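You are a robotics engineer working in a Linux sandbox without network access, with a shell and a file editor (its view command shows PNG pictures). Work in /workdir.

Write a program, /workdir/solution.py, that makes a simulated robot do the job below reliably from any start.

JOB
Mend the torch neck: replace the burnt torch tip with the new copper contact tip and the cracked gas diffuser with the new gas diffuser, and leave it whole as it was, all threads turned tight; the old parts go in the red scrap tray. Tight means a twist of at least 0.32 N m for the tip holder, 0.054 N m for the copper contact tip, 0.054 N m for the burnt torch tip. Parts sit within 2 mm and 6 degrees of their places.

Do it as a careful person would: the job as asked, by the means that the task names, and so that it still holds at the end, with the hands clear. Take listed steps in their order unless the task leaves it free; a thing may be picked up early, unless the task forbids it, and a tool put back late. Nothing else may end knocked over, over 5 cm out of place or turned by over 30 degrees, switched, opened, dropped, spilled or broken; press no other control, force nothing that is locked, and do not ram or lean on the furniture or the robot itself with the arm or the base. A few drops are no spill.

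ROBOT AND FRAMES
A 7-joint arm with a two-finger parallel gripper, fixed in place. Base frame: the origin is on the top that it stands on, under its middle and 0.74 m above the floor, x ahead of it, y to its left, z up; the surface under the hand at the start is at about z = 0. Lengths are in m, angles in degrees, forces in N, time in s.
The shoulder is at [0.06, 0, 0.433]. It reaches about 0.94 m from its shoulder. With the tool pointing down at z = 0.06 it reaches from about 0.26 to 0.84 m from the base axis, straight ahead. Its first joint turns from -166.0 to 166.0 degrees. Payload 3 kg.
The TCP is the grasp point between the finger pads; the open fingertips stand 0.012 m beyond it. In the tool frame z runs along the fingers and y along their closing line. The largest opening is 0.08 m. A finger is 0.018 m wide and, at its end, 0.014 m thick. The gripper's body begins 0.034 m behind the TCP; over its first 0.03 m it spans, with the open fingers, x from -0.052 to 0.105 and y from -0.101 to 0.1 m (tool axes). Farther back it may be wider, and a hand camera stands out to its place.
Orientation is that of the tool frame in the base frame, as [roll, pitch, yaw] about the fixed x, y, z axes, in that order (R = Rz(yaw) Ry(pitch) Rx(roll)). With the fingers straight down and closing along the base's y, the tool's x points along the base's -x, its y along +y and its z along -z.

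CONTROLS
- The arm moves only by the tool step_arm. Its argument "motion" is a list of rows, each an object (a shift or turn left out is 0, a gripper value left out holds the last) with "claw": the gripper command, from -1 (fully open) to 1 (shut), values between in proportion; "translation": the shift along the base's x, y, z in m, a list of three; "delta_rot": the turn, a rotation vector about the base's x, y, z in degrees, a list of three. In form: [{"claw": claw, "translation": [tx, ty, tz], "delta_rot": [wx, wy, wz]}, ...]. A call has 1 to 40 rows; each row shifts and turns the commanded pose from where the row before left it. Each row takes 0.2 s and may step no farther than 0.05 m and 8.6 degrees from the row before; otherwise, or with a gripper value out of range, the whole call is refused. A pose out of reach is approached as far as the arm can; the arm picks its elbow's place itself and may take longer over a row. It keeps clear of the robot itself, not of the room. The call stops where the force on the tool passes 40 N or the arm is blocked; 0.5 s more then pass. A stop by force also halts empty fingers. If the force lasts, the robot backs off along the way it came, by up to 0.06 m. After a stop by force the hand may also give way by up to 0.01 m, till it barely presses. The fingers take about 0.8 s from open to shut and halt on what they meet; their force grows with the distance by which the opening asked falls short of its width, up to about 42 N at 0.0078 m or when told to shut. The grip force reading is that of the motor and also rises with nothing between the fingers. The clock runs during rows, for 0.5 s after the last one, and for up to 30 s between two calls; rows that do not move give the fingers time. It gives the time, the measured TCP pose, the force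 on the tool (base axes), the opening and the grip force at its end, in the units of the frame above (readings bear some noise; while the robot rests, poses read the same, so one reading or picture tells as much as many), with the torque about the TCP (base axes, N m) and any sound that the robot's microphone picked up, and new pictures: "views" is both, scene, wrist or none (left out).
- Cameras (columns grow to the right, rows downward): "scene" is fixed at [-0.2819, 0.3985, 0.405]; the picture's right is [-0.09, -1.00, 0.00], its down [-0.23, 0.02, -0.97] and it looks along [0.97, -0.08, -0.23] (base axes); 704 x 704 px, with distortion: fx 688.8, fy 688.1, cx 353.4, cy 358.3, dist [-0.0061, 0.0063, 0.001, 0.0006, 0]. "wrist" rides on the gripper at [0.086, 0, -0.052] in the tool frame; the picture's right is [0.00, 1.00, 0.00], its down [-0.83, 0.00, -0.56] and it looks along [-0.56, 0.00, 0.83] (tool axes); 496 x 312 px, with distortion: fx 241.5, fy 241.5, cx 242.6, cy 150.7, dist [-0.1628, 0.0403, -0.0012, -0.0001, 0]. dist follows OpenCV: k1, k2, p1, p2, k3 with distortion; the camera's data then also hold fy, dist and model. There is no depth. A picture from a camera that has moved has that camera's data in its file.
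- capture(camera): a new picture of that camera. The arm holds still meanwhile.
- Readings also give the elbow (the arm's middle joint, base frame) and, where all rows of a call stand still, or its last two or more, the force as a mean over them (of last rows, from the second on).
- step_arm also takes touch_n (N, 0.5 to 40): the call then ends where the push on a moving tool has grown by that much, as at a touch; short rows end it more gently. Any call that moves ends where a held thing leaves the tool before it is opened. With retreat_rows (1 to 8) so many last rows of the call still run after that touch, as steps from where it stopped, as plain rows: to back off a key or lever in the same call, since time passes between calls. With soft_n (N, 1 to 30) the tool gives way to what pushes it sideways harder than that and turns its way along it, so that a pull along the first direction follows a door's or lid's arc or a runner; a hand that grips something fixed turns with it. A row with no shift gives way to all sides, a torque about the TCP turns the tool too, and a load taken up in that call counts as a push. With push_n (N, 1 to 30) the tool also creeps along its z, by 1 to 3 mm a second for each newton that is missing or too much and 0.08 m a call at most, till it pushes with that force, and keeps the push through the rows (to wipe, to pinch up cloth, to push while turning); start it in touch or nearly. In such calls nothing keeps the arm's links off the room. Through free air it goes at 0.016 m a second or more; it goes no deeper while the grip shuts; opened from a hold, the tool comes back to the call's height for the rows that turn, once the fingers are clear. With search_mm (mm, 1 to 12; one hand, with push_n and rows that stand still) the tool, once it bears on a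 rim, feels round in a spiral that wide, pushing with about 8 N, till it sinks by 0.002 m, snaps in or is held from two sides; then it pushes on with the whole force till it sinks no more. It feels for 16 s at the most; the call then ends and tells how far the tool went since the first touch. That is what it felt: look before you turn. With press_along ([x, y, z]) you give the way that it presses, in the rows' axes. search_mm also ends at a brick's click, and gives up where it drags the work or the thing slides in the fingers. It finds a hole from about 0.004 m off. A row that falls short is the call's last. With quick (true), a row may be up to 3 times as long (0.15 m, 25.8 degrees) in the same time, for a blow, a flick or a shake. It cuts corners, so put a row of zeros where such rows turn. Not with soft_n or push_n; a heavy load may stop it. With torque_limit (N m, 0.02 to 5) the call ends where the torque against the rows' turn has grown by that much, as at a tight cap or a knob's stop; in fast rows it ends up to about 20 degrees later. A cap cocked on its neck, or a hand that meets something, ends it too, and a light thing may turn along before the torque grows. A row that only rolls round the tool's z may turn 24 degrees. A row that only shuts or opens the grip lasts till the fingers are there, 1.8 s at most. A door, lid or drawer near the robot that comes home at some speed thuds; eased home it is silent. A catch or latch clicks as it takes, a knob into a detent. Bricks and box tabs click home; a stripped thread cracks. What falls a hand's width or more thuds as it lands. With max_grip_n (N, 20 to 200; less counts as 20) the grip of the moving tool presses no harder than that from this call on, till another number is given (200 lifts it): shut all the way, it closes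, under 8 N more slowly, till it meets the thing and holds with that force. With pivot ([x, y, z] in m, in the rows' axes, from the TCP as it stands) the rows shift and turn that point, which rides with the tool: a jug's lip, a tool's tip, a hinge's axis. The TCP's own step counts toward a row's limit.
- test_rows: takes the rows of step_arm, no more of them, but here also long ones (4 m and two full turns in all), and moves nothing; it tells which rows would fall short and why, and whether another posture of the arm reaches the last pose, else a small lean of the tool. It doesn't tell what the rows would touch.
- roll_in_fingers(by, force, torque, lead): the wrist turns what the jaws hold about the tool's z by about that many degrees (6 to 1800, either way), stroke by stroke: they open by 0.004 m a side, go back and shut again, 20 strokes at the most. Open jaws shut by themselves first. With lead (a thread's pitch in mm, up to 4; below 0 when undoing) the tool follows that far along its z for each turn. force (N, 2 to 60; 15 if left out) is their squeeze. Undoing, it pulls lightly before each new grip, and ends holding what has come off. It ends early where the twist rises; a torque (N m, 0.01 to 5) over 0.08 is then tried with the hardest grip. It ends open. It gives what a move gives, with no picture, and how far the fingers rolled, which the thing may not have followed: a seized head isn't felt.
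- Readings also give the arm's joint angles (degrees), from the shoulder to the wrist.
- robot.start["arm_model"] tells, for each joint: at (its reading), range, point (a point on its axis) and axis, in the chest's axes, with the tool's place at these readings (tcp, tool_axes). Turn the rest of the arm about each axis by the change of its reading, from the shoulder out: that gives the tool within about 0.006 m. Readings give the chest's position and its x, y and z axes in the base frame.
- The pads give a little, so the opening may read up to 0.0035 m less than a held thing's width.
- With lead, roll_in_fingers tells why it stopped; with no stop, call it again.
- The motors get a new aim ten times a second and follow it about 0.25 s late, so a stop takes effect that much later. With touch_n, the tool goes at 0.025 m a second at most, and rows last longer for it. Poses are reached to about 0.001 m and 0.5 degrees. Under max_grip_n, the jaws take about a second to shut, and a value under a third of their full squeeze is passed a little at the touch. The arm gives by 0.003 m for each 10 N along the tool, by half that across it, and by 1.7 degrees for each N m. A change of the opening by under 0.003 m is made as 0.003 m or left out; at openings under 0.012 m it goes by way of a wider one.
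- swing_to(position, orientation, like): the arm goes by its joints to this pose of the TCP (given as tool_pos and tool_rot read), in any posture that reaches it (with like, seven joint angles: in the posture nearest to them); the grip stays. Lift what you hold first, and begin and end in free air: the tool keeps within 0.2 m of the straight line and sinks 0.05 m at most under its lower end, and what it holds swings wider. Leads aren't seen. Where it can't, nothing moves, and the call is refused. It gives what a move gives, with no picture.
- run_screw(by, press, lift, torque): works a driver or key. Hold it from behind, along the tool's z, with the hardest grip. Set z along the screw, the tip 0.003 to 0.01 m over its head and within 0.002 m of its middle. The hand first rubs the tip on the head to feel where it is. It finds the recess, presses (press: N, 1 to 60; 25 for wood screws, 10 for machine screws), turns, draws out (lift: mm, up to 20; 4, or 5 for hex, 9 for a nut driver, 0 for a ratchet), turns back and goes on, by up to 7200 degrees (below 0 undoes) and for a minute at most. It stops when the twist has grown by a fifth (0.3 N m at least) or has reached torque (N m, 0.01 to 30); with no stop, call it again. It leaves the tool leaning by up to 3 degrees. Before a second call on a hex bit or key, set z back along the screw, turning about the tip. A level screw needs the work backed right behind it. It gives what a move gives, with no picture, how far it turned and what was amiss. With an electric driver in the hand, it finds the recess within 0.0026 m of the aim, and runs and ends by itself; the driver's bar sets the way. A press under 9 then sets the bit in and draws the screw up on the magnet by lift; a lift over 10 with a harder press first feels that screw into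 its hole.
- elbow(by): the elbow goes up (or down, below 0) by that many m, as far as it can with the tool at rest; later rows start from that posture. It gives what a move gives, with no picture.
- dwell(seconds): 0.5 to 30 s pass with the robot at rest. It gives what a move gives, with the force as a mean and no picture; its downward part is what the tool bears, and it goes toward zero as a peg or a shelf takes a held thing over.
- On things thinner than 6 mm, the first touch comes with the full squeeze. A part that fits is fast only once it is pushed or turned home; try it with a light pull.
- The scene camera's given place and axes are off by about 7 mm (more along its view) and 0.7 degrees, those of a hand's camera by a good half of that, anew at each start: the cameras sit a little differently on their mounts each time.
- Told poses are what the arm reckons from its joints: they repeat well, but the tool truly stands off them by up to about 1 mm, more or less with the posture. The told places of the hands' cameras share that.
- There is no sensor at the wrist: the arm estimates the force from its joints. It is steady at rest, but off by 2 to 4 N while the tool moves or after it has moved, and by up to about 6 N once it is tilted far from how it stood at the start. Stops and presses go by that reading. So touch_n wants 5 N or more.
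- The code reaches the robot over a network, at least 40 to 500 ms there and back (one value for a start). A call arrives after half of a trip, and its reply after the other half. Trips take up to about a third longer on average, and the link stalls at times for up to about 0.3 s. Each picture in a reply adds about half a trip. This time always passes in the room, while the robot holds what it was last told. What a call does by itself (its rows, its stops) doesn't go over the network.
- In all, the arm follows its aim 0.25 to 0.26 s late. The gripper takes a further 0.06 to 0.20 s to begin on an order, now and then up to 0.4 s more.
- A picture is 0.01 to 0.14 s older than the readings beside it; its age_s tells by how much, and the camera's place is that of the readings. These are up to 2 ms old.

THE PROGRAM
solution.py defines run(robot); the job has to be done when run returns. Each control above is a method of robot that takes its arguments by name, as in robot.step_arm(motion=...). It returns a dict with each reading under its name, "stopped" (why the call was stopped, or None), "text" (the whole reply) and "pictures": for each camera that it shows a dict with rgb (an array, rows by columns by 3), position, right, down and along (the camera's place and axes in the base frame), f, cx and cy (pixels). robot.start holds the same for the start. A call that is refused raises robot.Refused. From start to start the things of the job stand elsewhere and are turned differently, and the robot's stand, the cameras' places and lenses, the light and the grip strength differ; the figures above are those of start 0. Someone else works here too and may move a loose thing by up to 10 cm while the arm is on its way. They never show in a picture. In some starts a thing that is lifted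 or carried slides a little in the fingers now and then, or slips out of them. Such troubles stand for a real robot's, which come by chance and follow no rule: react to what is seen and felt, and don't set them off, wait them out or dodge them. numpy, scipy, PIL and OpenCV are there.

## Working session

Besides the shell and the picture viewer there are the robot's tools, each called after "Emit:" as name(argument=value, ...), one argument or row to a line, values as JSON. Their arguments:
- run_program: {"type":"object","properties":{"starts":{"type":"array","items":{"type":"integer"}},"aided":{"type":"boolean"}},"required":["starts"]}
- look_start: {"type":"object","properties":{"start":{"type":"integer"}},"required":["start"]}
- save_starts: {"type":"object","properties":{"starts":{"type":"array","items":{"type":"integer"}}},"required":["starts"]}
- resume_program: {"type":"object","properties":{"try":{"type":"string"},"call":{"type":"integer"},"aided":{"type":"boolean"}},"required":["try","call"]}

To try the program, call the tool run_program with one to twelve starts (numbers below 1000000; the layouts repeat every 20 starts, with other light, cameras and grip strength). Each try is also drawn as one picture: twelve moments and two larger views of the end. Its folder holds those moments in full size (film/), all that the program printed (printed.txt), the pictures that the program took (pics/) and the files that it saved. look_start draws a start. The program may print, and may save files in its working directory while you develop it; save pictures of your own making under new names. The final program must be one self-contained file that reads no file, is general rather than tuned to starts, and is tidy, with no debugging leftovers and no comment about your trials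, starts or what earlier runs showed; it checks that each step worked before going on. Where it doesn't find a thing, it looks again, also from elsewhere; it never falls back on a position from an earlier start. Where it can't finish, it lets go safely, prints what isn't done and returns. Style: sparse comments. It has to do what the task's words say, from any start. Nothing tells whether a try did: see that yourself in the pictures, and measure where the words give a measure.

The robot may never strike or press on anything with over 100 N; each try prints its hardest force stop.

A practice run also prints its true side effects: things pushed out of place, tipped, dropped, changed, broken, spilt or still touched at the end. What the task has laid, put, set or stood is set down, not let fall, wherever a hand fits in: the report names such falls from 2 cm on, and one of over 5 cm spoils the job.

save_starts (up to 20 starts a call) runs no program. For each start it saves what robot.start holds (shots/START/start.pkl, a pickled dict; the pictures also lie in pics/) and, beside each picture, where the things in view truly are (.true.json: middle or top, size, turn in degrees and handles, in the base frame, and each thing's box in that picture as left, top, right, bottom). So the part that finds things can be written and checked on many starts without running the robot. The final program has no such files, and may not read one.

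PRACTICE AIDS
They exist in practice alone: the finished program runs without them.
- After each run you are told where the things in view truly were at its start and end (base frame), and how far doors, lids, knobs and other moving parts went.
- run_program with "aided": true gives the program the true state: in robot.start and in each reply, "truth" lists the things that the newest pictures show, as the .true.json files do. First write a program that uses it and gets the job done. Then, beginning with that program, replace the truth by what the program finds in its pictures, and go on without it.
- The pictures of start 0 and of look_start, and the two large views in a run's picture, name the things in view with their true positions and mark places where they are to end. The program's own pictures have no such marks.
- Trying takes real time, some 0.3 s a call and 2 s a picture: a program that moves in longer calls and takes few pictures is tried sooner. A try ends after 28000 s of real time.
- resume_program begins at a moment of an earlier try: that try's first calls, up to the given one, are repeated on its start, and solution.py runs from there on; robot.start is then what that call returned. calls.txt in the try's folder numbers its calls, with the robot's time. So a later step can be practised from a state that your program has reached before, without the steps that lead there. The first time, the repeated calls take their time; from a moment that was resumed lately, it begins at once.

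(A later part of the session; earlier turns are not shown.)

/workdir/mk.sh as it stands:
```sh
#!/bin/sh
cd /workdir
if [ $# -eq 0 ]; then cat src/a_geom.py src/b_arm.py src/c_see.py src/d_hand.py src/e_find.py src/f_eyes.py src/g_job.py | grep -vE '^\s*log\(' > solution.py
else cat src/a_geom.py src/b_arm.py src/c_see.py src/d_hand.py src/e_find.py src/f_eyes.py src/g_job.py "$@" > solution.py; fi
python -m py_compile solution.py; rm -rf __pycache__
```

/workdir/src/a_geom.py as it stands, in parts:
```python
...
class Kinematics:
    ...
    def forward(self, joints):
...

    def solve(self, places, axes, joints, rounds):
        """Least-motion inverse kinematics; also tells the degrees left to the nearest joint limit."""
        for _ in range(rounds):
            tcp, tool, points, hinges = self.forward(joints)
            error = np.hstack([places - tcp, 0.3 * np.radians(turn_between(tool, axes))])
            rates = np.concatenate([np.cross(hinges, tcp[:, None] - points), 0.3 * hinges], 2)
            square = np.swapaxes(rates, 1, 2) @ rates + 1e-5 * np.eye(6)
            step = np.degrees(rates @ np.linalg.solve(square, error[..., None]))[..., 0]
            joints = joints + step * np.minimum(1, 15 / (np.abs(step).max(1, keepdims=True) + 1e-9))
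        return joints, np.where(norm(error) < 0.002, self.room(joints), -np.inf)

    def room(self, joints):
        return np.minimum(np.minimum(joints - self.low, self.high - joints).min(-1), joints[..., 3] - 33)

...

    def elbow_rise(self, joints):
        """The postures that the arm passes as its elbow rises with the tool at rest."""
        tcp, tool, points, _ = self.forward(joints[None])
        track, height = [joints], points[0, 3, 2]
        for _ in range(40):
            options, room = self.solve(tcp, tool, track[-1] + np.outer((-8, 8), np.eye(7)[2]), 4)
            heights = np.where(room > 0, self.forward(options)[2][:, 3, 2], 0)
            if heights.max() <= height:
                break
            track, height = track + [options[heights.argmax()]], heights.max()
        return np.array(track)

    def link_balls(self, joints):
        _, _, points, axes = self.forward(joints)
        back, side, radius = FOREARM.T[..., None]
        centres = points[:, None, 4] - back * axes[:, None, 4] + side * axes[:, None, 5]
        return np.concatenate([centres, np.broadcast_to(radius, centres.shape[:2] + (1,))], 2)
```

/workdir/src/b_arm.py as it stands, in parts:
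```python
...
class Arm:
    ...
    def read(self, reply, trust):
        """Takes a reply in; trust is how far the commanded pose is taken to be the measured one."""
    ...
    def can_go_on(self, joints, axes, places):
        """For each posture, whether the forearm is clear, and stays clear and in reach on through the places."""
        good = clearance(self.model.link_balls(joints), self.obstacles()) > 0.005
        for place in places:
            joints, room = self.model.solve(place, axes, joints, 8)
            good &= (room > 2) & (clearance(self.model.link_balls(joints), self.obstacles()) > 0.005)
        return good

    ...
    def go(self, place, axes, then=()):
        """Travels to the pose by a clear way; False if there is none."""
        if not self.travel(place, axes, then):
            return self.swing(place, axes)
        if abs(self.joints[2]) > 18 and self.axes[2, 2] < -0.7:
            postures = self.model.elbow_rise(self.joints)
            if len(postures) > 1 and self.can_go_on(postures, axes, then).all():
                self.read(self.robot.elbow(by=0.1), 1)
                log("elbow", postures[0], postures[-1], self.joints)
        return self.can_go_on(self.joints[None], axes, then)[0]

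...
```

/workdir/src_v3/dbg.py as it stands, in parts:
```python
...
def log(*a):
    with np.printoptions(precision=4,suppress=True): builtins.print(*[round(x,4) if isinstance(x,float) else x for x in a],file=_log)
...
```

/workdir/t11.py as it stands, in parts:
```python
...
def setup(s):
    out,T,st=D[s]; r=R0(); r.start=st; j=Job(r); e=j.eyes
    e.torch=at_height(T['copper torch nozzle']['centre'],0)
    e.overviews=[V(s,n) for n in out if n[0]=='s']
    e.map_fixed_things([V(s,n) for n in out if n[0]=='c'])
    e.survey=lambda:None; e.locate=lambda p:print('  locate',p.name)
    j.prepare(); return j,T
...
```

```bash
cd /workdir; ./sm.sh runs/027_start*; cat > el.py <<'E'
import sys,re,numpy as np
rows=[]
for d in sys.argv[1:]:
    for l in open(d+'/log.txt'):
        if l.startswith('elbow'):
            a=[np.array(x.split(),float) for x in re.findall(r'\[([^\]]*)\]',l)]
            if len(a)==3: rows.append([a[0][2],a[1][2],a[2][2],np.abs(a[1]-a[2]).max()])
r=np.array(rows); print(len(r)); print(np.round(r[np.argsort(-r[:,3])][:12]))
E
python el.py runs/027_start*
```

```text
027_start38 !swing.9 cal 10 0.27 #remove_n #scrap -900 -560 tray 0.94 #scrap tray 1.04 #tighten_ 31T 
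 fit_diff meas/3 st 0.6 m 20.7 a -0.2 f 0.3 #fit_tip meas?/3 !nudge>shut.132 meas?/4 !nudge>shut.156 !leant.158 !leant.159 meas?/3 !nudge>shut.179 meas?/3 st 0.6 SLIDE TIP [0.0, 3.3, -0.5] meas/3 st 0.6 m 1.2 a 1.2 900 541T 2T f 0.4 #fit_nozz meas/3 st 0.2 m 8.0 a 8.0 f 0.5
027_start58 !swing.10 cal 10 0.19 #remove_n #scrap -900 -550 tray 0.85 #scrap tray 1.04 #tighten_ 31T 
 fit_diff meas/3 st 1.3 !thud.114 SLIDE DIF [85.6, 39.1, 124.4] **DROPPED new diffuser meas/4 st 1.1 m -0.6 a -0.6 f 0.5 #fit_tip meas?/3 !nudge>shut.162 meas?/3 !nudge>shut.179 meas/3 st 0.1 m 4.0 t 6.2 **AGAIN the new tip did not go onto the torch meas/3 st 1.3 m 2.5 t 0.4 a 2.5 900 529T 2T f 0.7 #fit_nozz meas/3 st 0.3 !thud.288 SLIDE NOZ [-5.0, 52.1, 158.6] **DROPPED nozzle meas/4 st 0.7 m 14.1 a 14.1 f 0.5
027_start64 cal 10 0.25 #remove_n #scrap -900 -620 tray 0.82 #scrap tray 1.02 #tighten_ 12T 
 fit_diff meas/3 st 0.7 m 19.8 a -0.9 f 0.6 #fit_tip meas/3 st 0.1 meas/3 st 0.2 m 0.9 a 0.9 900 521T 23T f 0.6 #fit_nozz meas/3 st 0.0 !thud.226 SLIDE NOZ [-18.1, 3.3, 167.9] **DROPPED nozzle meas/4 st 0.2 m 15.1 a 15.1 f 0.1
027_start78 cal 10 0.18 #remove_n SLIDE NOZ [0.1, 0.3, 2.7] #scrap -900 -550 tray 0.87 #scrap tray 1.05 #tighten_ 31T 
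 fit_diff meas/3 st 1.1 m 19.7 a -0.4 f 0.3 #fit_tip meas?/3 !nudge>shut.149 meas?/3 st 0.1 meas/3 st 0.7 m 0.9 a 0.9 900 544T 2T f 0.7 #fit_nozz meas/3 st 0.5 m 14.8 a 14.8 f 0.5
63
[[-55. -45. -24.  73.]
 [-69.  -2. -64.  63.]
 [-47. -50. -17.  56.]
 [-49. -49. -14.  54.]
 [-48.   2. -48.  52.]
 [-58.  -2. -46.  44.]
 [-45.  -3. -45.  43.]
 [-42.  -1. -42.  42.]
 [-72.   1. -41.  42.]
 [-64.   0. -40.  41.]
 [-37.   1. -37.  40.]
 [-18.  -5. -18.  35.]]
```

```bash
cd /workdir && awk '/===== fit_tip/{p=1} p' runs/027_start38/log.txt | grep -vE 'look_at|^fit|  look' | cut -c1-200 | head -48; grep -h -B1 '^elbow' runs/027_start38/log.txt | cut -c1-230 | head -30
```

```text
===== fit_tip
  .122 take>locate>spread>open_to t 357.7 [0.6001, 0.0992, 0.15] [180, 0, -180] F [0.6, -0.8, 1.1] w 0.0698
     TRUE tip holder [0.6, 0.1, 0.093] yaw -180.0 tilt 0
elbow [ 34.8  40.1 -18.2 127.6 -11.3   6.6  72.5] [ 17.0368  38.4193  -4.8746 124.3095 -46.4805  12.0957  98.5335] [ 34.8  40.1 -18.2 127.6 -11.2   6.6  72.6]
elbow [  -2.7   46.6   18.4  105.2  -28.2   47.1 -185.8] [  15.2759   44.3248   -0.1759  106.2668   -8.885    43.3489 -197.6791] [   5.7   44.9    9.6  105.9  -19.1   44.7 -191.3]
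 > measure new tip True [0.6062 0.1251 0.0137] [-0.984  0.178  0.   ] end False 32.0s
 > hover None 0.0s
 > hover None 0.0s
  .132 _tip>mount>take>nudge>shut t 389.0 [0.6197, 0.1378, 0.0855] [180, 15, 40] F [0.5, -1.5, 0.6] w 0.0
  .133 mount>take>nudge>go>travel t 423.2 [0.5621, 0.1359, 0.0451] [-180, -48, -38] F [0.8, -1.0, 0.2] w 0.0
  .134 p>mount>take>nudge>descend t 424.8 [0.563, 0.1364, 0.0295] [-180, -48, -37] F [0.2, -0.8, 1.2] w 0.0
  .135 >take>nudge>descend>settle t 425.6 [0.5629, 0.1364, 0.0296] [-180, -48, -37] F [0.1, -0.9, 1.3] w 0.0
  .136 >take>nudge>descend>settle t 426.5 [0.5619, 0.1368, 0.0306] [180, -48, -37] F [-0.1, -1.3, 1.5] w 0.0
  .137 >take>nudge>descend>settle t 427.4 [0.5616, 0.1356, 0.0304] [-180, -48, -37] F [-0.3, -1.1, 2.0] w 0.0
  .138 >take>nudge>descend>settle t 428.3 [0.5627, 0.1366, 0.0306] [180, -48, -37] F [-0.7, -1.1, 1.5] w 0.0
  .139 p>mount>take>nudge>descend t 430.4 [0.5623, 0.1367, 0.0236] [-180, -48, -37] F [0.2, -0.9, 1.4] w 0.0
  .140 fit_tip>mount>take>nudge t 432.1 [0.5683, 0.1384, 0.0234] [180, -48, -37] F [0.1, -0.3, 0.5] w 0.0 stopped in row 5: TOUCH
  .141 _tip>mount>take>nudge>move t 433.4 [0.5654, 0.1367, 0.0441] [180, -48, -37] F [0.7, -1.4, -1.0] w 0.0
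  .142 ke>locate>spread>go>travel t 434.9 [0.5651, 0.1368, 0.0642] [-180, -48, -37] F [1.2, -1.4, 0.5] w 0.0
  .143 take>locate>spread>open_to t 436.5 [0.5651, 0.1368, 0.064] [180, -48, -37] F [1.1, -1.8, 0.5] w 0.0704
elbow [ 56.   51.3 -39.9 115.3  57.8  36.   56.1] [ 13.1518  39.2297  -0.0571 119.8045  -0.6211  21.095   93.6044] [ 35.   41.9 -19.2 118.3  30.9  24.7  71.8]
elbow [ 44.3  42.3 -23.5 127.4  14.8   7.1  52.6] [ 29.2931  39.0441 -14.6708 126.6424 -25.6639   8.1416  83.554 ] [ 39.5  40.9 -20.9 127.7   0.6   6.7  63.5]
 > measure new tip True [0.6065 0.1258 0.0137] [-0.9823  0.1873  0.    ] end False 51.1s
 > hover None 0.0s
 > hover None 0.0s
  .156 _tip>mount>take>nudge>shut t 488.2 [0.6016, 0.1446, 0.0854] [-180, 15, 100] F [-0.9, -1.9, 0.4] w 0.0
  .157 mount>take>nudge>go>travel t 525.7 [0.5603, 0.1385, 0.0449] [180, -40, -32] F [1.4, -2.8, 1.8] w 0.0
  .158 it_tip>mount>take>nudge>go t 528.8 [0.561, 0.1385, 0.0455] [-180, -40, -32] F [-0.1, -1.8, 0.3] w 0.0 out of reach, approached as far as the arm can: row 1 the forearm leant on something, up to
     TRUE NOZ [0.405, 0.306, 0.041] yaw -80.0 tilt 12
elbow [ 77.5  71.2 -54.6 129.3 -43.5 -16.3 -50.8] [ 74.78    66.7483 -45.0092 133.4025  -4.5003 -15.1391 -89.2278] [  61.9   62.1  -23.5  123.5   66.3  -20.6 -162.1]
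  .159 mount>take>nudge>go>travel t 534.9 [0.567, 0.1381, 0.0438] [180, -39, -132] F [0.8, -2.2, 1.5] w 0.0 the forearm leant on something, up to 8 N
     TRUE NOZ [0.4, 0.299, 0.039] yaw -81.0 tilt 0
  .160 it_tip>mount>take>nudge>go t 536.7 [0.5674, 0.1386, 0.0434] [180, -39, -132] F [1.3, -0.9, 1.1] w 0.0
elbow [ 70.9  84.  -59.8  92.2  48.9  80.5 -53.2] [ 21.5182  54.7426  -1.1056  94.9319 -16.8394  67.0497 -15.3031] [ 48.5  61.6 -30.8  94.9  13.1  66.6 -33.7]
  .161 p>mount>take>nudge>descend t 538.0 [0.5679, 0.138, 0.0314] [180, -39, -132] F [0.0, 0.6, 3.1] w 0.0
  .162 >take>nudge>descend>settle t 538.9 [0.5676, 0.1377, 0.03] [180, -39, -132] F [0.3, -0.6, 3.0] w 0.0
  .163 >take>nudge>descend>settle t 539.8 [0.5681, 0.1387, 0.0313] [180, -39, -132] F [0.6, -1.2, 3.1] w 0.0
  .164 >take>nudge>descend>settle t 540.6 [0.5677, 0.1379, 0.0298] [180, -39, -132] F [0.6, -0.4, 2.2] w 0.0
  .165 >take>nudge>descend>settle t 541.5 [0.5681, 0.1379, 0.031] [180, -39, -132] F [0.4, -0.4, 2.2] w 0.0
  .166 p>mount>take>nudge>descend t 543.6 [0.5678, 0.1391, 0.0244] [180, -40, -132] F [0.5, -0.7, 1.4] w 0.0
  .167 fit_tip>mount>take>nudge t 547.7 [0.617, 0.1491, 0.0242] [180, -39, -132] F [0.6, -2.9, 1.4] w 0.0
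     TRUE TIP [0.618, 0.126, 0.014] yaw 86.0 tilt 90
  .168 _tip>mount>take>nudge>move t 548.8 [0.6142, 0.149, 0.0443] [180, -39, -132] F [1.6, -2.3, 0.9] w 0.0
  .169 ke>locate>spread>go>travel t 550.3 [0.6144, 0.149, 0.0643] [180, -39, -132] F [-0.2, -2.8, 0.3] w 0.0
  .170 ount>take>locate>spread>go t 551.6 [0.6146, 0.1492, 0.0643] [180, -39, -132] F [-0.7, -0.2, 1.2] w 0.0 out of reach, approached as far as the arm can: row 1
elbow [ 43.9  64.6 -29.9  82.4  11.   74.6 -33.3] [ 21.5721  59.0083  -1.5988  82.2148 -15.6652  75.3416 -18.3502] [ 33.2  60.5 -16.1  82.5  -2.5  73.9 -25.7]
  .171 take>locate>spread>open_to t 553.3 [0.6145, 0.1493, 0.064] [180, -39, -132] F [-0.8, -0.2, 1.3] w 0.0701
 > measure new tip True [0.6178 0.1241 0.0137] [-0.9972  0.0745  0.    ] end False 23.9s
  .4 ey>find_torch>look_down>go t 10.3 [0.5473, 0.0861, 0.3599] [-180, -12, 10] F [-0.5, -0.7, 0.7] w 0.08 out of reach, approached as far as the arm can: row 1
elbow [  67.7  -15.3  -58.5  142.6  -21.8   35.2 -164.7] [  11.7649   -8.2852   -1.8458  143.3618    0.2425   32.9029 -180.4965] [  55.7  -11.8  -46.3  143.1  -14.4   33.8 -169.8]
--
  .7 repare>survey>look_down>go t 13.3 [0.6604, 0.1095, 0.3597] [180, -30, 10] F [-0.4, -1.6, 1.3] w 0.08 out of reach, approached as far as the arm can: row 1
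elbow [  53.8    9.9  -41.5  132.    21.8   11.5 -196.2] [  11.6966    7.1361   -1.3697  132.812    -0.5525   10.2501 -179.4944] [  53.9    9.8  -41.6  132.2   21.7   11.2 -196.1]
--
  .18 repare>survey>calibrate>go t 28.8 [0.6509, 0.1068, 0.2499] [-180, 0, -81] F [-0.9, -2.9, 0.7] w 0.08 out of reach, approached as far as the arm can: row 1
elbow [ 27.8  23.9 -18.1 116.   10.6  41.8 -96.1] [  8.8645  22.7542   1.4397 116.1799  -1.1348  41.2254 -88.2532] [ 27.8  23.9 -18.1 116.1  10.7  41.6 -96.1]
--
  .23 repare>survey>calibrate>go t 36.5 [0.6004, 0.0989, 0.1699] [-180, 0, -170] F [-0.6, -1.8, 1.1] w 0.08 out of reach, approached as far as the arm can: row 1
elbow [ 42.9  30.6 -30.6 125.4  29.9  31.3 -19.5] [  9.189   25.9802   1.0259 126.8013  -1.0359  27.389    1.8229] [ 35.1  28.5 -23.1 126.   22.3  29.5 -14.6]
--
  .26 repare>survey>calibrate>go t 40.0 [0.6315, 0.1641, 0.2404] [-180, 0, -171] F [-0.1, -2.0, 0.8] w 0.08 out of reach, approached as far as the arm can: row 1
elbow [ 40.8  25.4 -25.3 117.1  16.1  41.   -4.2] [ 16.2987  23.0064  -0.1829 117.5154  -0.0228  39.6744   6.5977] [ 22.7  23.1  -6.8 117.6   4.1  39.6   3.8]
--
  .31 repare>survey>calibrate>go t 47.6 [0.5408, 0.0895, 0.2396] [-180, 0, 99] F [0.1, -1.3, 0.1] w 0.08 out of reach, approached as far as the arm can: row 1
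elbow [ 32.8   9.8 -21.6 139.5   6.4  31.7  87. ] [ 10.4498   9.0782   0.0897 139.5677  -0.4813  31.5154  91.9241] [ 32.8   9.9 -21.5 139.4   6.5  31.9  86.7]
--
  .96 easure>look_at>go_first>go t 303.8 [0.5216, 0.21, 0.0577] [180, 15, 140] F [0.5, -2.4, 1.2] w 0.0698 out of reach, approached as far as the arm can: row 1
elbow [ 53.8  43.6 -21.9 132.1  10.8   3.1  67.7] [ 49.7978  42.4939 -20.7469 132.2657  -5.1028   2.937   80.2466] [ 49.4  42.5 -20.8 132.2  -7.6   3.1  82.2]
--
  .126 easure>look_at>go_first>go t 366.2 [0.5906, 0.1379, 0.0848] [180, 15, 140] F [-1.0, -1.1, 1.5] w 0.0698 out of reach, approached as far as the arm can: row 1
elbow [ 34.8  40.1 -18.2 127.6 -11.3   6.6  72.5] [ 17.0368  38.4193  -4.8746 124.3095 -46.4805  12.0957  98.5335] [ 34.8  40.1 -18.2 127.6 -11.2   6.6  72.6]
--
  .130 easure>look_at>go_first>go t 379.6 [0.6198, 0.1378, 0.0856] [-180, 15, 40] F [0.1, -1.6, 0.5] w 0.0698 out of reach, approached as far as the arm can: row 1
elbow [  -2.7   46.6   18.4  105.2  -28.2   47.1 -185.8] [  15.2759   44.3248   -0.1759  106.2668   -8.885    43.3489 -197.6791] [   5.7   44.9    9.6  105.9  -19.1   44.7 -191.3]
--
  .145 easure>look_at>go_first>go t 447.8 [0.6111, 0.1274, 0.089] [-180, 0, 100] F [0.1, -1.0, 0.0] w 0.0704 out of reach, approached as far as the arm can: row 1
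elbow [ 56.   51.3 -39.9 115.3  57.8  36.   56.1] [ 13.1518  39.2297  -0.0571 119.8045  -0.6211  21.095   93.6044] [ 35.   41.9 -19.2 118.3  30.9  24.7  71.8]
--
```

```bash
cd /workdir && python - <<'E'
def sub(f,a,b):
    s=open('src/'+f).read(); assert s.count(a)==1,(f,a,s.count(a)); open('src/'+f,'w').write(s.replace(a,b))
s=open('src/a_geom.py').read()
i=s.index('    def elbow_rise'); k=s.index('    def link_balls')
s=s[:i]+'''    def elbow_sweep(self, joints):
        """The postures that the arm may pass as its elbow rises with the tool at rest."""
        track = [joints]
        place, axes = self.forward(joints[None])[:2]
        for side in (-1, 1):
            at, way, top = joints[None], None, -np.inf
            for _ in range(40):
                tcp, _, points, hinges = self.forward(at)
                top = max(top, points[0, 3, 2])
                if points[0, 3, 2] < top - 0.01 or self.room(at)[0] < 0:
                    break
                track.append(at[0])
                idle = np.linalg.svd(self.rates(tcp, points, hinges)[0])[0][:, -1]
                way = idle * (side if way is None else np.sign(idle @ way))
                at = self.solve(place, axes, at + 10 * way, 2)[0]
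        return np.array(track)

'''+s[k:]
open('src/a_geom.py','w').write(s)
sub('a_geom.py','''            rates = np.concatenate([np.cross(hinges, tcp[:, None] - points), 0.3 * hinges], 2)
''','''            rates = self.rates(tcp, points, hinges)
''')
sub('a_geom.py','''    def solve(self, places, axes, joints, rounds):
''','''    @staticmethod
    def rates(tcp, points, hinges):
        return np.concatenate([np.cross(hinges, tcp[:, None] - points), 0.3 * hinges], 2)

    def solve(self, places, axes, joints, rounds):
''')
sub('b_arm.py','''            postures = self.model.elbow_rise(self.joints)
            if len(postures) > 1 and self.can_go_on(postures, axes, then).all():
                self.read(self.robot.elbow(by=0.1), 1)
                log("elbow", postures[0], postures[-1], self.joints)
''','''            postures = self.model.elbow_sweep(self.joints)
            if self.can_go_on(postures, axes, then).all():
                self.read(self.robot.elbow(by=0.1), 1)
                log("elbow", postures[0], postures[np.abs(postures - self.joints).max(1).argmin()], self.joints)
''')
E
cat > t22.py <<'E'
from t11 import *
import re,glob,time
j,T=setup(18); m=j.arm.model
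out=[];t0=time.time()
for d in glob.glob('runs/027_start*'):
    for l in open(d+'/log.txt'):
        if l.startswith('elbow'):
            a=[np.array(x.split(),float) for x in re.findall(r'\[([^\]]*)\]',l)]
            if len(a)<3: continue
            P=m.elbow_sweep(a[0]); out.append((np.abs(P-a[2]).max(1).min(),len(P),*a[0]))
out=np.array(out); print(len(out),(time.time()-t0)/len(out)); print(out[np.argsort(-out[:,0])][:6].round())
E
python t22.py
```

```text
63 0.03358740276760525
[[   4.   14.   54.   44.  -22.  132.   10.    3.   68.]
 [   3.   14.   54.   44.  -22.  132.   11.    4.   68.]
 [   3.   15.   41.   56.  -28.  104.   47.   32.   -8.]
 [   3.   14.   54.   44.  -22.  132.   11.    3.   68.]
 [   3.   17.   91.   32.  -40.  154.   -5.   21.  -43.]
 [   3.   21.   79.  -28.  -64.  146.  -40.   41. -152.]]
```

```bash
cd /workdir && ./mk.sh src/dbg.py
```

```text
(no output)
```

Emit:
run_program(
  starts=[80,81,82,83,85,86,87,88,89,90],
  aided=true,
)

```text
start 80: the program ran to its end; ended at 658 s after 208 calls; force stops 0; side effects: none; picture: runs/028_start80/film.png
truly, at the start (base frame, m): new gas diffuser middle [0.492, 0.162, 0.01], turned -93.0 degrees; copper contact tip middle [0.448, 0.183, 0.006], turned -113.0 degrees; copper torch nozzle middle [0.495, 0.283, 0.101], turned -135.0 degrees; burnt torch tip middle [0.495, 0.283, 0.119], turned -135.0 degrees; scrap top [0.636, 0.438, 0.004], turned -135.0 degrees; torch leaflet middle [0.616, 0.027, 0.133], turned -144.0 degrees
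truly, at the end (base frame, m): copper contact tip middle [0.495, 0.283, 0.119], turned -5.0 degrees; copper torch nozzle middle [0.495, 0.283, 0.101], turned -45.0 degrees; burnt torch tip middle [0.635, 0.407, 0.023], turned -46.0 degrees; cracked gas diffuser middle [0.642, 0.471, 0.014], turned -135.0 degrees; scrap top [0.637, 0.439, 0.004], turned -135.0 degrees; red scrap tray middle [0.637, 0.439, 0.015], turned -135.0 degrees; torch leaflet middle [0.616, 0.027, 0.133], turned -144.0 degrees
The torch neck is mended.

start 81: the program ran to its end; ended at 718 s after 278 calls; force stops 0; side effects: none; picture: runs/028_start81/film.png
truly, at the start (base frame, m): new gas diffuser middle [0.751, -0.052, 0.01], turned -90.0 degrees; copper contact tip middle [0.647, 0.083, 0.014], turned -47.0 degrees; copper torch nozzle middle [0.6, 0.1, 0.101], turned 0.0 degrees; scrap top [0.39, 0.09, 0.004], turned 0.0 degrees; red scrap tray middle [0.39, 0.09, 0.015], turned 0.0 degrees; torch leaflet middle [0.56, 0.388, 0.133], turned 0.0 degrees
truly, at the end (base frame, m): neck insulator middle [0.6, 0.1, 0.07], turned 0.0 degrees; new gas diffuser middle [0.6, 0.1, 0.097], turned -90.0 degrees; tip holder middle [0.6, 0.1, 0.093], turned 0.0 degrees; copper contact tip middle [0.647, 0.083, 0.014], turned -47.0 degrees; copper torch nozzle middle [0.501, -0.1, 0.039], turned 50.0 degrees; burnt torch tip middle [0.416, 0.11, 0.023], turned 110.0 degrees; cracked gas diffuser middle [0.366, 0.071, 0.014], turned -31.0 degrees; scrap top [0.39, 0.09, 0.004], turned 0.0 degrees; red scrap tray middle [0.39, 0.09, 0.015], turned 0.0 degrees; torch leaflet middle [0.56, 0.388, 0.133], turned 0.0 degrees
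Stopping: the new tip could not be picked up.
Not done: screw the new tip in; press the nozzle back on.

start 82: the program ran to its end; ended at 657 s after 215 calls; force stops 0; side effects: none; picture: runs/028_start82/film.png
truly, at the start (base frame, m): new gas diffuser middle [0.43, 0.607, 0.01], turned -55.0 degrees; copper contact tip middle [0.502, 0.455, 0.006], turned 14.0 degrees; copper torch nozzle middle [0.353, 0.495, 0.101], turned 45.0 degrees; burnt torch tip middle [0.353, 0.495, 0.119], turned 45.0 degrees; scrap top [0.212, 0.339, 0.004], turned 45.0 degrees
truly, at the end (base frame, m): copper contact tip middle [0.353, 0.495, 0.119], turned -37.0 degrees; copper torch nozzle middle [0.354, 0.495, 0.101], turned 99.0 degrees; burnt torch tip middle [0.209, 0.308, 0.023], turned -55.0 degrees; cracked gas diffuser middle [0.214, 0.372, 0.014], turned 75.0 degrees; scrap top [0.212, 0.339, 0.004], turned 45.0 degrees; red scrap tray middle [0.212, 0.339, 0.015], turned 45.0 degrees; torch leaflet middle [0.113, 0.694, 0.133], turned 49.0 degrees
The torch neck is mended.

start 83: the program ran to its end; ended at 741 s after 257 calls; force stops 0; side effects: none; picture: runs/028_start83/film.png
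truly, at the start (base frame, m): new gas diffuser middle [0.66, 0.126, 0.01], turned -106.0 degrees; copper contact tip middle [0.736, 0.335, 0.006], turned 48.0 degrees; copper torch nozzle middle [0.55, 0.1, 0.101], turned 0.0 degrees; scrap top [0.34, 0.09, 0.004], turned 0.0 degrees; torch leaflet middle [0.437, 0.302, 0.133], turned 9.0 degrees
truly, at the end (base frame, m): copper contact tip middle [0.55, 0.1, 0.119], turned -86.0 degrees; copper torch nozzle middle [0.551, 0.1, 0.101], turned 60.0 degrees; burnt torch tip middle [0.312, 0.072, 0.023], turned 110.0 degrees; cracked gas diffuser middle [0.363, 0.113, 0.014], turned 150.0 degrees; scrap top [0.34, 0.09, 0.004], turned 0.0 degrees; torch leaflet middle [0.437, 0.302, 0.133], turned 9.0 degrees; red scrap tray middle [0.34, 0.09, 0.015], turned 0.0 degrees
The torch neck is mended.

start 85: the program ran to its end; ended at 683 s after 203 calls; force stops 0; side effects: none; picture: runs/028_start85/film.png
truly, at the start (base frame, m): new gas diffuser middle [0.602, 0.168, 0.01], turned 14.0 degrees; copper contact tip middle [0.723, 0.327, 0.006], turned -103.0 degrees; copper torch nozzle middle [0.5, 0.2, 0.101], turned 0.0 degrees; burnt torch tip middle [0.5, 0.2, 0.119], turned 0.0 degrees; scrap top [0.29, 0.19, 0.004], turned 0.0 degrees; torch leaflet middle [0.364, 0.434, 0.133], turned 10.0 degrees; red scrap tray middle [0.29, 0.19, 0.015], turned 0.0 degrees
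truly, at the end (base frame, m): copper contact tip middle [0.5, 0.2, 0.119], turned -65.0 degrees; copper torch nozzle middle [0.5, 0.2, 0.101], turned 60.0 degrees; burnt torch tip middle [0.315, 0.213, 0.023], turned -91.0 degrees; cracked gas diffuser middle [0.316, 0.161, 0.014], turned 10.0 degrees; scrap top [0.29, 0.19, 0.004], turned 0.0 degrees; torch leaflet middle [0.364, 0.434, 0.133], turned 10.0 degrees; red scrap tray middle [0.29, 0.19, 0.015], turned 0.0 degrees
The torch neck is mended.

start 86: the program ran to its end; ended at 693 s after 233 calls; force stops 0; side effects: none; picture: runs/028_start86/film.png
truly, at the start (base frame, m): new gas diffuser middle [0.516, 0.095, 0.01], turned 15.0 degrees; copper contact tip middle [0.651, 0.225, 0.006], turned -120.0 degrees; copper torch nozzle middle [0.566, 0.283, 0.101], turned -135.0 degrees; burnt torch tip middle [0.566, 0.283, 0.119], turned -135.0 degrees; scrap top [0.707, 0.438, 0.004], turned -135.0 degrees; torch leaflet middle [0.696, 0.021, 0.133], turned -143.0 degrees
truly, at the end (base frame, m): copper contact tip middle [0.566, 0.283, 0.119], turned 137.0 degrees; copper torch nozzle middle [0.567, 0.284, 0.101], turned -45.0 degrees; burnt torch tip middle [0.704, 0.407, 0.023], turned -46.0 degrees; cracked gas diffuser middle [0.669, 0.442, 0.014], turned -135.0 degrees; scrap top [0.708, 0.439, 0.004], turned -135.0 degrees; red scrap tray middle [0.708, 0.439, 0.015], turned -135.0 degrees; torch leaflet middle [0.696, 0.021, 0.133], turned -143.0 degrees
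The torch neck is mended.

start 87: the program ran to its end; ended at 707 s after 227 calls; force stops 0; side effects: none; picture: runs/028_start87/film.png
truly, at the start (base frame, m): new gas diffuser middle [0.746, 0.221, 0.01], turned 9.0 degrees; copper contact tip middle [0.44, 0.229, 0.006], turned 36.0 degrees; copper torch nozzle middle [0.6, 0.15, 0.101], turned 0.0 degrees; scrap top [0.39, 0.14, 0.004], turned 0.0 degrees; red scrap tray middle [0.39, 0.14, 0.015], turned 0.0 degrees; torch leaflet middle [0.706, 0.408, 0.133], turned 7.0 degrees
truly, at the end (base frame, m): copper contact tip middle [0.6, 0.15, 0.119], turned -123.0 degrees; copper torch nozzle middle [0.601, 0.15, 0.101], turned 51.0 degrees; burnt torch tip middle [0.367, 0.12, 0.023], turned 121.0 degrees; cracked gas diffuser middle [0.416, 0.161, 0.014], turned -10.0 degrees; scrap top [0.39, 0.14, 0.004], turned 0.0 degrees; red scrap tray middle [0.39, 0.14, 0.015], turned 0.0 degrees; torch leaflet middle [0.706, 0.408, 0.133], turned 7.0 degrees
The torch neck is mended.

start 88: the program ran to its end; ended at 640 s after 216 calls; force stops 0; side effects: none; picture: runs/028_start88/film.png
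truly, at the start (base frame, m): new gas diffuser middle [0.366, 0.268, 0.01], turned 31.0 degrees; copper contact tip middle [0.418, 0.557, 0.006], turned -20.0 degrees; copper torch nozzle middle [0.424, 0.353, 0.101], turned -135.0 degrees; burnt torch tip middle [0.424, 0.353, 0.119], turned -135.0 degrees; scrap top [0.566, 0.509, 0.004], turned -135.0 degrees; torch leaflet middle [0.528, 0.167, 0.133], turned -146.0 degrees
truly, at the end (base frame, m): copper contact tip middle [0.424, 0.353, 0.119], turned 123.0 degrees; copper torch nozzle middle [0.425, 0.354, 0.102], turned -91.0 degrees; burnt torch tip middle [0.563, 0.478, 0.023], turned -54.0 degrees; cracked gas diffuser middle [0.569, 0.54, 0.014], turned -145.0 degrees; scrap top [0.566, 0.509, 0.004], turned -135.0 degrees; torch leaflet middle [0.528, 0.167, 0.133], turned -146.0 degrees; red scrap tray middle [0.566, 0.509, 0.015], turned -135.0 degrees
The torch neck is mended.

start 89: the program ran to its end; ended at 643 s after 209 calls; force stops 0; side effects: none; picture: runs/028_start89/film.png
truly, at the start (base frame, m): new gas diffuser middle [0.582, 0.573, 0.01], turned -89.0 degrees; copper contact tip middle [0.27, 0.589, 0.006], turned 176.0 degrees; copper torch nozzle middle [0.353, 0.495, 0.101], turned 45.0 degrees; scrap top [0.212, 0.339, 0.004], turned 45.0 degrees; torch leaflet middle [0.058, 0.601, 0.133], turned 52.0 degrees; red scrap tray middle [0.212, 0.339, 0.015], turned 45.0 degrees
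truly, at the end (base frame, m): copper contact tip middle [0.353, 0.495, 0.119], turned -80.0 degrees; copper torch nozzle middle [0.354, 0.495, 0.101], turned 132.0 degrees; burnt torch tip middle [0.208, 0.308, 0.023], turned -55.0 degrees; cracked gas diffuser middle [0.215, 0.372, 0.014], turned 76.0 degrees; scrap top [0.212, 0.339, 0.004], turned 45.0 degrees; red scrap tray middle [0.212, 0.339, 0.015], turned 45.0 degrees; torch leaflet middle [0.058, 0.601, 0.133], turned 52.0 degrees
The torch neck is mended.

start 90: the program ran to its end; ended at 652 s after 219 calls; force stops 0; side effects: none; picture: runs/028_start90/film.png
truly, at the start (base frame, m): new gas diffuser middle [0.734, 0.131, 0.01], turned -143.0 degrees; copper contact tip middle [0.593, -0.122, 0.006], turned 114.0 degrees; copper torch nozzle middle [0.6, 0.05, 0.101], turned 0.0 degrees; burnt torch tip middle [0.6, 0.05, 0.119], turned 0.0 degrees; scrap top [0.39, 0.04, 0.004], turned 0.0 degrees; red scrap tray middle [0.39, 0.04, 0.015], turned 0.0 degrees; torch leaflet middle [0.605, 0.317, 0.133], turned -17.0 degrees
truly, at the end (base frame, m): copper contact tip middle [0.6, 0.05, 0.119], turned -91.0 degrees; copper torch nozzle middle [0.601, 0.05, 0.101], turned 100.0 degrees; burnt torch tip middle [0.363, 0.022, 0.023], turned 100.0 degrees; cracked gas diffuser middle [0.414, 0.061, 0.014], turned -10.0 degrees; scrap top [0.39, 0.04, 0.004], turned 0.0 degrees; torch leaflet middle [0.605, 0.317, 0.133], turned -17.0 degrees; red scrap tray middle [0.39, 0.04, 0.015], turned 0.0 degrees
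The torch neck is mended.
```

```bash
cd /workdir; ./sm.sh runs/028_start*; awk '/===== fit_tip/{p=1} p' runs/028_start81/log.txt | grep -vE 'look_at|^elbow' | cut -c1-170 | head -50;  grep -E 'TRUE NOZ|felt|press' runs/028_start88/log.txt | tail -14 | cut -c1-260
```

```text
028_start80 cal 10 0.22 #remove_n #scrap -900 -580 tray 0.78 #scrap tray 1.02 #tighten_ 2T 
 fit_diff meas/3 meas/3 st 0.5 m -0.1 a -0.1 f 0.4 #fit_tip meas/3 st 0.1 m 0.4 a 0.0 900 559T 22T f 0.7 #fit_nozz meas/3 st 0.1 m 6.8 a 6.8 f 0.6
028_start81 cal 10 0.22 #remove_n #scrap -900 -620 tray 0.81 #scrap tray 1.02 #tighten_ 240 90T 
 fit_diff meas/3 st 0.9 m 20.5 a 0.5 f 0.5 #fit_tip meas?/3 st 2.6 meas?/3 st 2.5 meas?/3 st 2.5 meas?/3 st 1.7 meas?/3 st 2.3 meas?/3 st 2.9 meas?/3 st 1.4 meas?/3 st 2.1 meas?/3 st 2.2 meas?/3 st 2.4
028_start82 cal 10 0.33 #remove_n #scrap -900 -620 tray 0.76 #scrap tray 1.03 #tighten_ 1T 
 fit_diff meas/3 st 0.4 m 0.0 a 0.0 f 0.3 #fit_tip meas/3 st 0.3 m -0.1 a -0.1 900 540T 2T f 0.6 #fit_nozz meas/4 st 0.2 m 6.9 a 6.9 f 0.5
028_start83 cal 10 0.22 #remove_n #scrap -900 -620 tray 0.83 #scrap tray 1.01 #tighten_ 42T 
 fit_diff meas/3 st 0.9 m 20.6 a 0.4 f 0.7 #fit_tip meas/3 !nudge>shut.142 meas/3 st 1.8 meas/3 st 0.1 m 1.7 a 1.6 900 535T 2T f 0.9 #fit_nozz meas/3 st 0.6 m 6.8 a 6.8 f 0.8
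028_start85 cal 10 0.34 #remove_n #scrap -900 -620 tray 0.73 #scrap tray 1.05 #tighten_ 215T 
 fit_diff meas/3 st 0.7 m 21.0 a 0.3 f 0.6 #fit_tip meas/3 st 0.2 m 1.6 a 1.6 900 573T 64T f 0.7 #fit_nozz meas/3 st 0.3 m 16.6 a 16.6 f 0.4
028_start86 cal 10 0.21 #remove_n #scrap -900 -570 tray 0.89 #scrap tray 1.07 #tighten_ 1T 
 fit_diff meas/3 st 0.6 m 13.6 a 0.2 f 0.4 #fit_tip meas/3 st 0.8 meas/3 st 0.2 m 0.5 a 0.5 900 535T 2T f 0.3 #fit_nozz meas/3 st 0.4 m 14.4 a 14.4 f -0.0
028_start87 cal 10 0.25 #remove_n #scrap -900 -620 tray 0.95 #scrap tray 1.02 #tighten_ 31T 
 fit_diff meas/3 st 0.7 m 0.0 a 0.0 f 1.2 #fit_tip meas/3 st None meas/3 st 0.5 m 1.1 a 1.1 900 555T 2T f 1.4 #fit_nozz meas/4 st 0.3 m 13.2 a 13.2 f 0.9
028_start88 cal 10 0.28 meas/4 #remove_n #scrap -900 -580 tray 0.85 #scrap SLIDE odif [0.2, -0.8, 14.6] tray 1.02 #tighten_ 12T 
 fit_diff meas/3 st 0.6 m 0.3 a 0.3 f 0.9 #fit_tip meas/3 st 0.1 m 0.9 a 0.9 900 549T 3T f 0.9 #fit_nozz meas/3 st 0.7 m 5.8 a 5.8 f 1.7
028_start89 cal 10 0.26 #remove_n #scrap -900 -620 tray 0.81 #scrap tray 1.03 #tighten_ 1T 
 fit_diff meas/3 st 0.6 m -0.3 a -0.3 f 0.6 #fit_tip meas/4 st 0.2 m -1.0 a -1.0 900 546T 30T f 0.4 #fit_nozz meas/3 st 0.1 m 6.7 a 6.7 f 0.7
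028_start90 cal 10 0.31 #remove_n #scrap -900 -610 tray 0.59 #scrap tray 1.02 #tighten_ 12T 
 fit_diff meas/3 st 0.1 m -0.2 a -0.2 f 1.1 #fit_tip meas/3 st 0.2 m 0.0 a 0.0 900 526T 22T f 1.3 #fit_nozz meas/3 st 0.3 m 14.7 a 14.7 f 0.9
===== fit_tip
  .142 take>locate>spread>open_to t 439.3 [0.5994, 0.1006, 0.1496] [180, 0, 130] F [1.0, -0.1, -0.2] w 0.0706
     TRUE neck insulator [0.6, 0.1, 0.07] yaw 0.0 tilt 0
     TRUE tip holder [0.6, 0.1, 0.093] yaw 0.0 tilt 0
  look 23 [3, 49, 5, 100, -3, 46, -171]
  look 24 [3, 48, 3, 104, 12, 39, -145]
  look 25 [3, 43, 1, 111, 29, 30, -121]
fit [0.6476 0.0839 0.0142] [ 0.679  -0.7337 -0.0269] 0.6616 resting [0.6473 0.0842 0.0137] [ 0.6786 -0.7345  0.    ] 0.7543
 > measure new tip True [0.6473 0.0842 0.0137] [ 0.6786 -0.7345  0.    ] end False 23.3s
 > hover None 0.0s
  .150 take>hover>spread>open_to t 464.5 [0.6501, 0.0633, 0.0856] [-180, 15, -80] F [1.8, 2.2, -0.4] w 0.025
  .151 mount>take>hover>go>travel t 467.2 [0.6473, 0.0839, 0.0478] [180, 30, -47] F [4.6, 0.8, 3.6] w 0.025
 > hover new tip off [ 0.0043 -0.      0.0095] along [ 0.866  0.    -0.5  ] open 0.025 7.5s
  look 26 [-5, 56, 8, 93, 19, 54, -146]
 > still_there [ 0.0012 -0.0023  0.    ] 1.7s
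  .153 ount>take>close_on>descend t 469.3 [0.6492, 0.0832, 0.0445] [180, 30, -47] F [2.5, 1.3, 2.1] w 0.025 stopped in row 3: TOUCH
  .154 ke>close_on>let_go>open_to t 470.4 [0.6488, 0.0834, 0.0448] [180, 30, -47] F [4.3, 1.1, 1.9] w 0.025
  .155 >take>close_on>let_go>move t 471.8 [0.647, 0.0838, 0.069] [-180, 30, -47] F [2.3, 0.0, 1.7] w 0.025
  .156 take>locate>spread>open_to t 473.3 [0.6473, 0.0837, 0.0692] [-180, 30, -47] F [2.3, -0.1, 1.7] w 0.0696
  look 27 [2, 48, 5, 104, 11, 39, -144]
  look 28 [2, 49, 6, 100, -4, 45, -170]
  look 29 [10, 36, -3, 126, -12, 3, -160]
fit [0.6479 0.084  0.0144] [ 0.6723 -0.7386 -0.05  ] 0.6032 resting [0.6475 0.0841 0.0137] [ 0.6859 -0.7277  0.    ] 0.6868
 > measure new tip True [0.6475 0.0841 0.0137] [ 0.6859 -0.7277  0.    ] end False 15.8s
 > hover None 0.0s
  .163 take>hover>spread>open_to t 489.8 [0.6401, 0.0834, 0.1229] [180, -15, 0] F [2.2, -0.4, 1.0] w 0.0252
  .164 mount>take>hover>go>travel t 493.3 [0.6473, 0.0834, 0.0481] [180, 30, -47] F [1.8, 0.9, 3.0] w 0.0252
 > hover new tip off [ 0.0043 -0.      0.0095] along [ 0.866 -0.    -0.5  ] open 0.025 8.2s
  look 30 [-9, 56, 12, 93, 14, 53, -143]
 > still_there [ 0.0012 -0.0022  0.    ] 1.5s
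  .166 ount>take>close_on>descend t 495.2 [0.6483, 0.0835, 0.045] [180, 30, -47] F [2.1, 2.2, 3.9] w 0.0252 stopped in row 3: TOUCH
  .167 ke>close_on>let_go>open_to t 496.4 [0.6483, 0.0835, 0.0451] [-180, 30, -47] F [2.4, 2.0, 3.5] w 0.0252
  .168 >take>close_on>let_go>move t 497.7 [0.6479, 0.0833, 0.0694] [-180, 30, -47] F [2.7, 1.3, -0.5] w 0.0252
  .169 take>locate>spread>open_to t 499.5 [0.6478, 0.0833, 0.0694] [-180, 30, -47] F [2.7, 1.5, -0.2] w 0.0694
  look 31 [-2, 48, 9, 104, 6, 39, -141]
  look 32 [-2, 50, 10, 100, -9, 46, -168]
  look 33 [7, 36, -1, 126, -19, 3, -155]
fit [0.6477 0.0841 0.0145] [ 0.674  -0.7376 -0.0404] 0.6541 resting [0.6474 0.0841 0.0137] [ 0.6807 -0.7325  0.    ] 0.7297
 > measure new tip True [0.6474 0.0841 0.0137] [ 0.6807 -0.7325  0.    ] end False 15.3s
 > hover None 0.0s
  .176 take>hover>spread>open_to t 516.3 [0.64, 0.0833, 0.123] [180, -15, 0] F [0.6, -1.4, -0.7] w 0.0252
  .177 mount>take>hover>go>travel t 519.9 [0.6476, 0.0837, 0.0494] [180, 30, -47] F [2.8, 1.2, 2.0] w 0.0252
 > hover new tip off [0.0043 0.     0.0095] along [ 0.866 -0.    -0.5  ] open 0.025 8.7s
  look 34 [-12, 57, 16, 93, 10, 53, -140]
 > still_there [ 0.0012 -0.0022  0.    ] 1.7s
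  .179 ount>take>close_on>descend t 521.9 [0.6482, 0.0835, 0.0452] [180, 30, -47] F [0.6, 1.7, 4.9] w 0.0252 stopped in row 3: TOUCH
  .180 ke>close_on>let_go>open_to t 523.0 [0.6482, 0.0835, 0.0452] [180, 30, -47] F [0.3, 1.7, 4.3] w 0.0252
  .181 >take>close_on>let_go>move t 524.4 [0.648, 0.0835, 0.0698] [-180, 30, -47] F [2.0, 0.4, 2.0] w 0.0252
  .182 take>locate>spread>open_to t 525.9 [0.6479, 0.0838, 0.0695] [180, 30, -47] F [1.8, 0.5, 1.8] w 0.0701
  look 35 [-6, 49, 12, 104, 2, 39, -138]
     TRUE NOZ [0.425, 0.353, 0.194] yaw -94.0 tilt 1 inhand err [ 0.6  0.  -1.2]
     TRUE NOZ [0.425, 0.354, 0.154] yaw -94.0 tilt 1 inhand err [ 0.6 -0.6 -1.1]
     TRUE NOZ [0.425, 0.353, 0.116] yaw -94.0 tilt 1 inhand err [ 1.3 -0.  -1.5]
     TRUE NOZ [0.425, 0.353, 0.108] yaw -92.0 tilt 2 inhand err [-0.   0.1 -1.2]
  .203 fit_nozzle>press t 616.9 [0.4261, 0.3533, 0.1248] [-180, 0, -15] F [-0.3, -1.5, 9.9] w 0.0262
     TRUE NOZ [0.426, 0.353, 0.107] yaw -92.0 tilt 4 inhand err [-0.1  0.4 -1.2]
  .204 fit_nozzle>press t 619.1 [0.4256, 0.354, 0.1192] [-180, 0, -15] F [-4.0, -4.1, 19.6] w 0.0262 heard: snap
     TRUE NOZ [0.426, 0.354, 0.102] yaw -91.0 tilt 3 inhand err [ 0.3 -0.1 -1.8]
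  .205 fit_nozzle>press t 620.3 [0.4256, 0.354, 0.1192] [-180, 0, -15] F [-3.8, -4.1, 19.7] w 0.0262
  .206 fit_nozzle>press t 621.7 [0.4252, 0.3537, 0.1193] [-180, 0, -15] F [2.5, 2.0, -0.1] w 0.0262
     TRUE NOZ [0.425, 0.354, 0.102] yaw -91.0 tilt 3 inhand err [-0.4 -0.1 -1.7]
     TRUE NOZ [0.426, 0.354, 0.102] yaw -91.0 tilt 3
     TRUE NOZ [0.425, 0.354, 0.102] yaw -91.0 tilt 3
felt 0.14 0.0017
```

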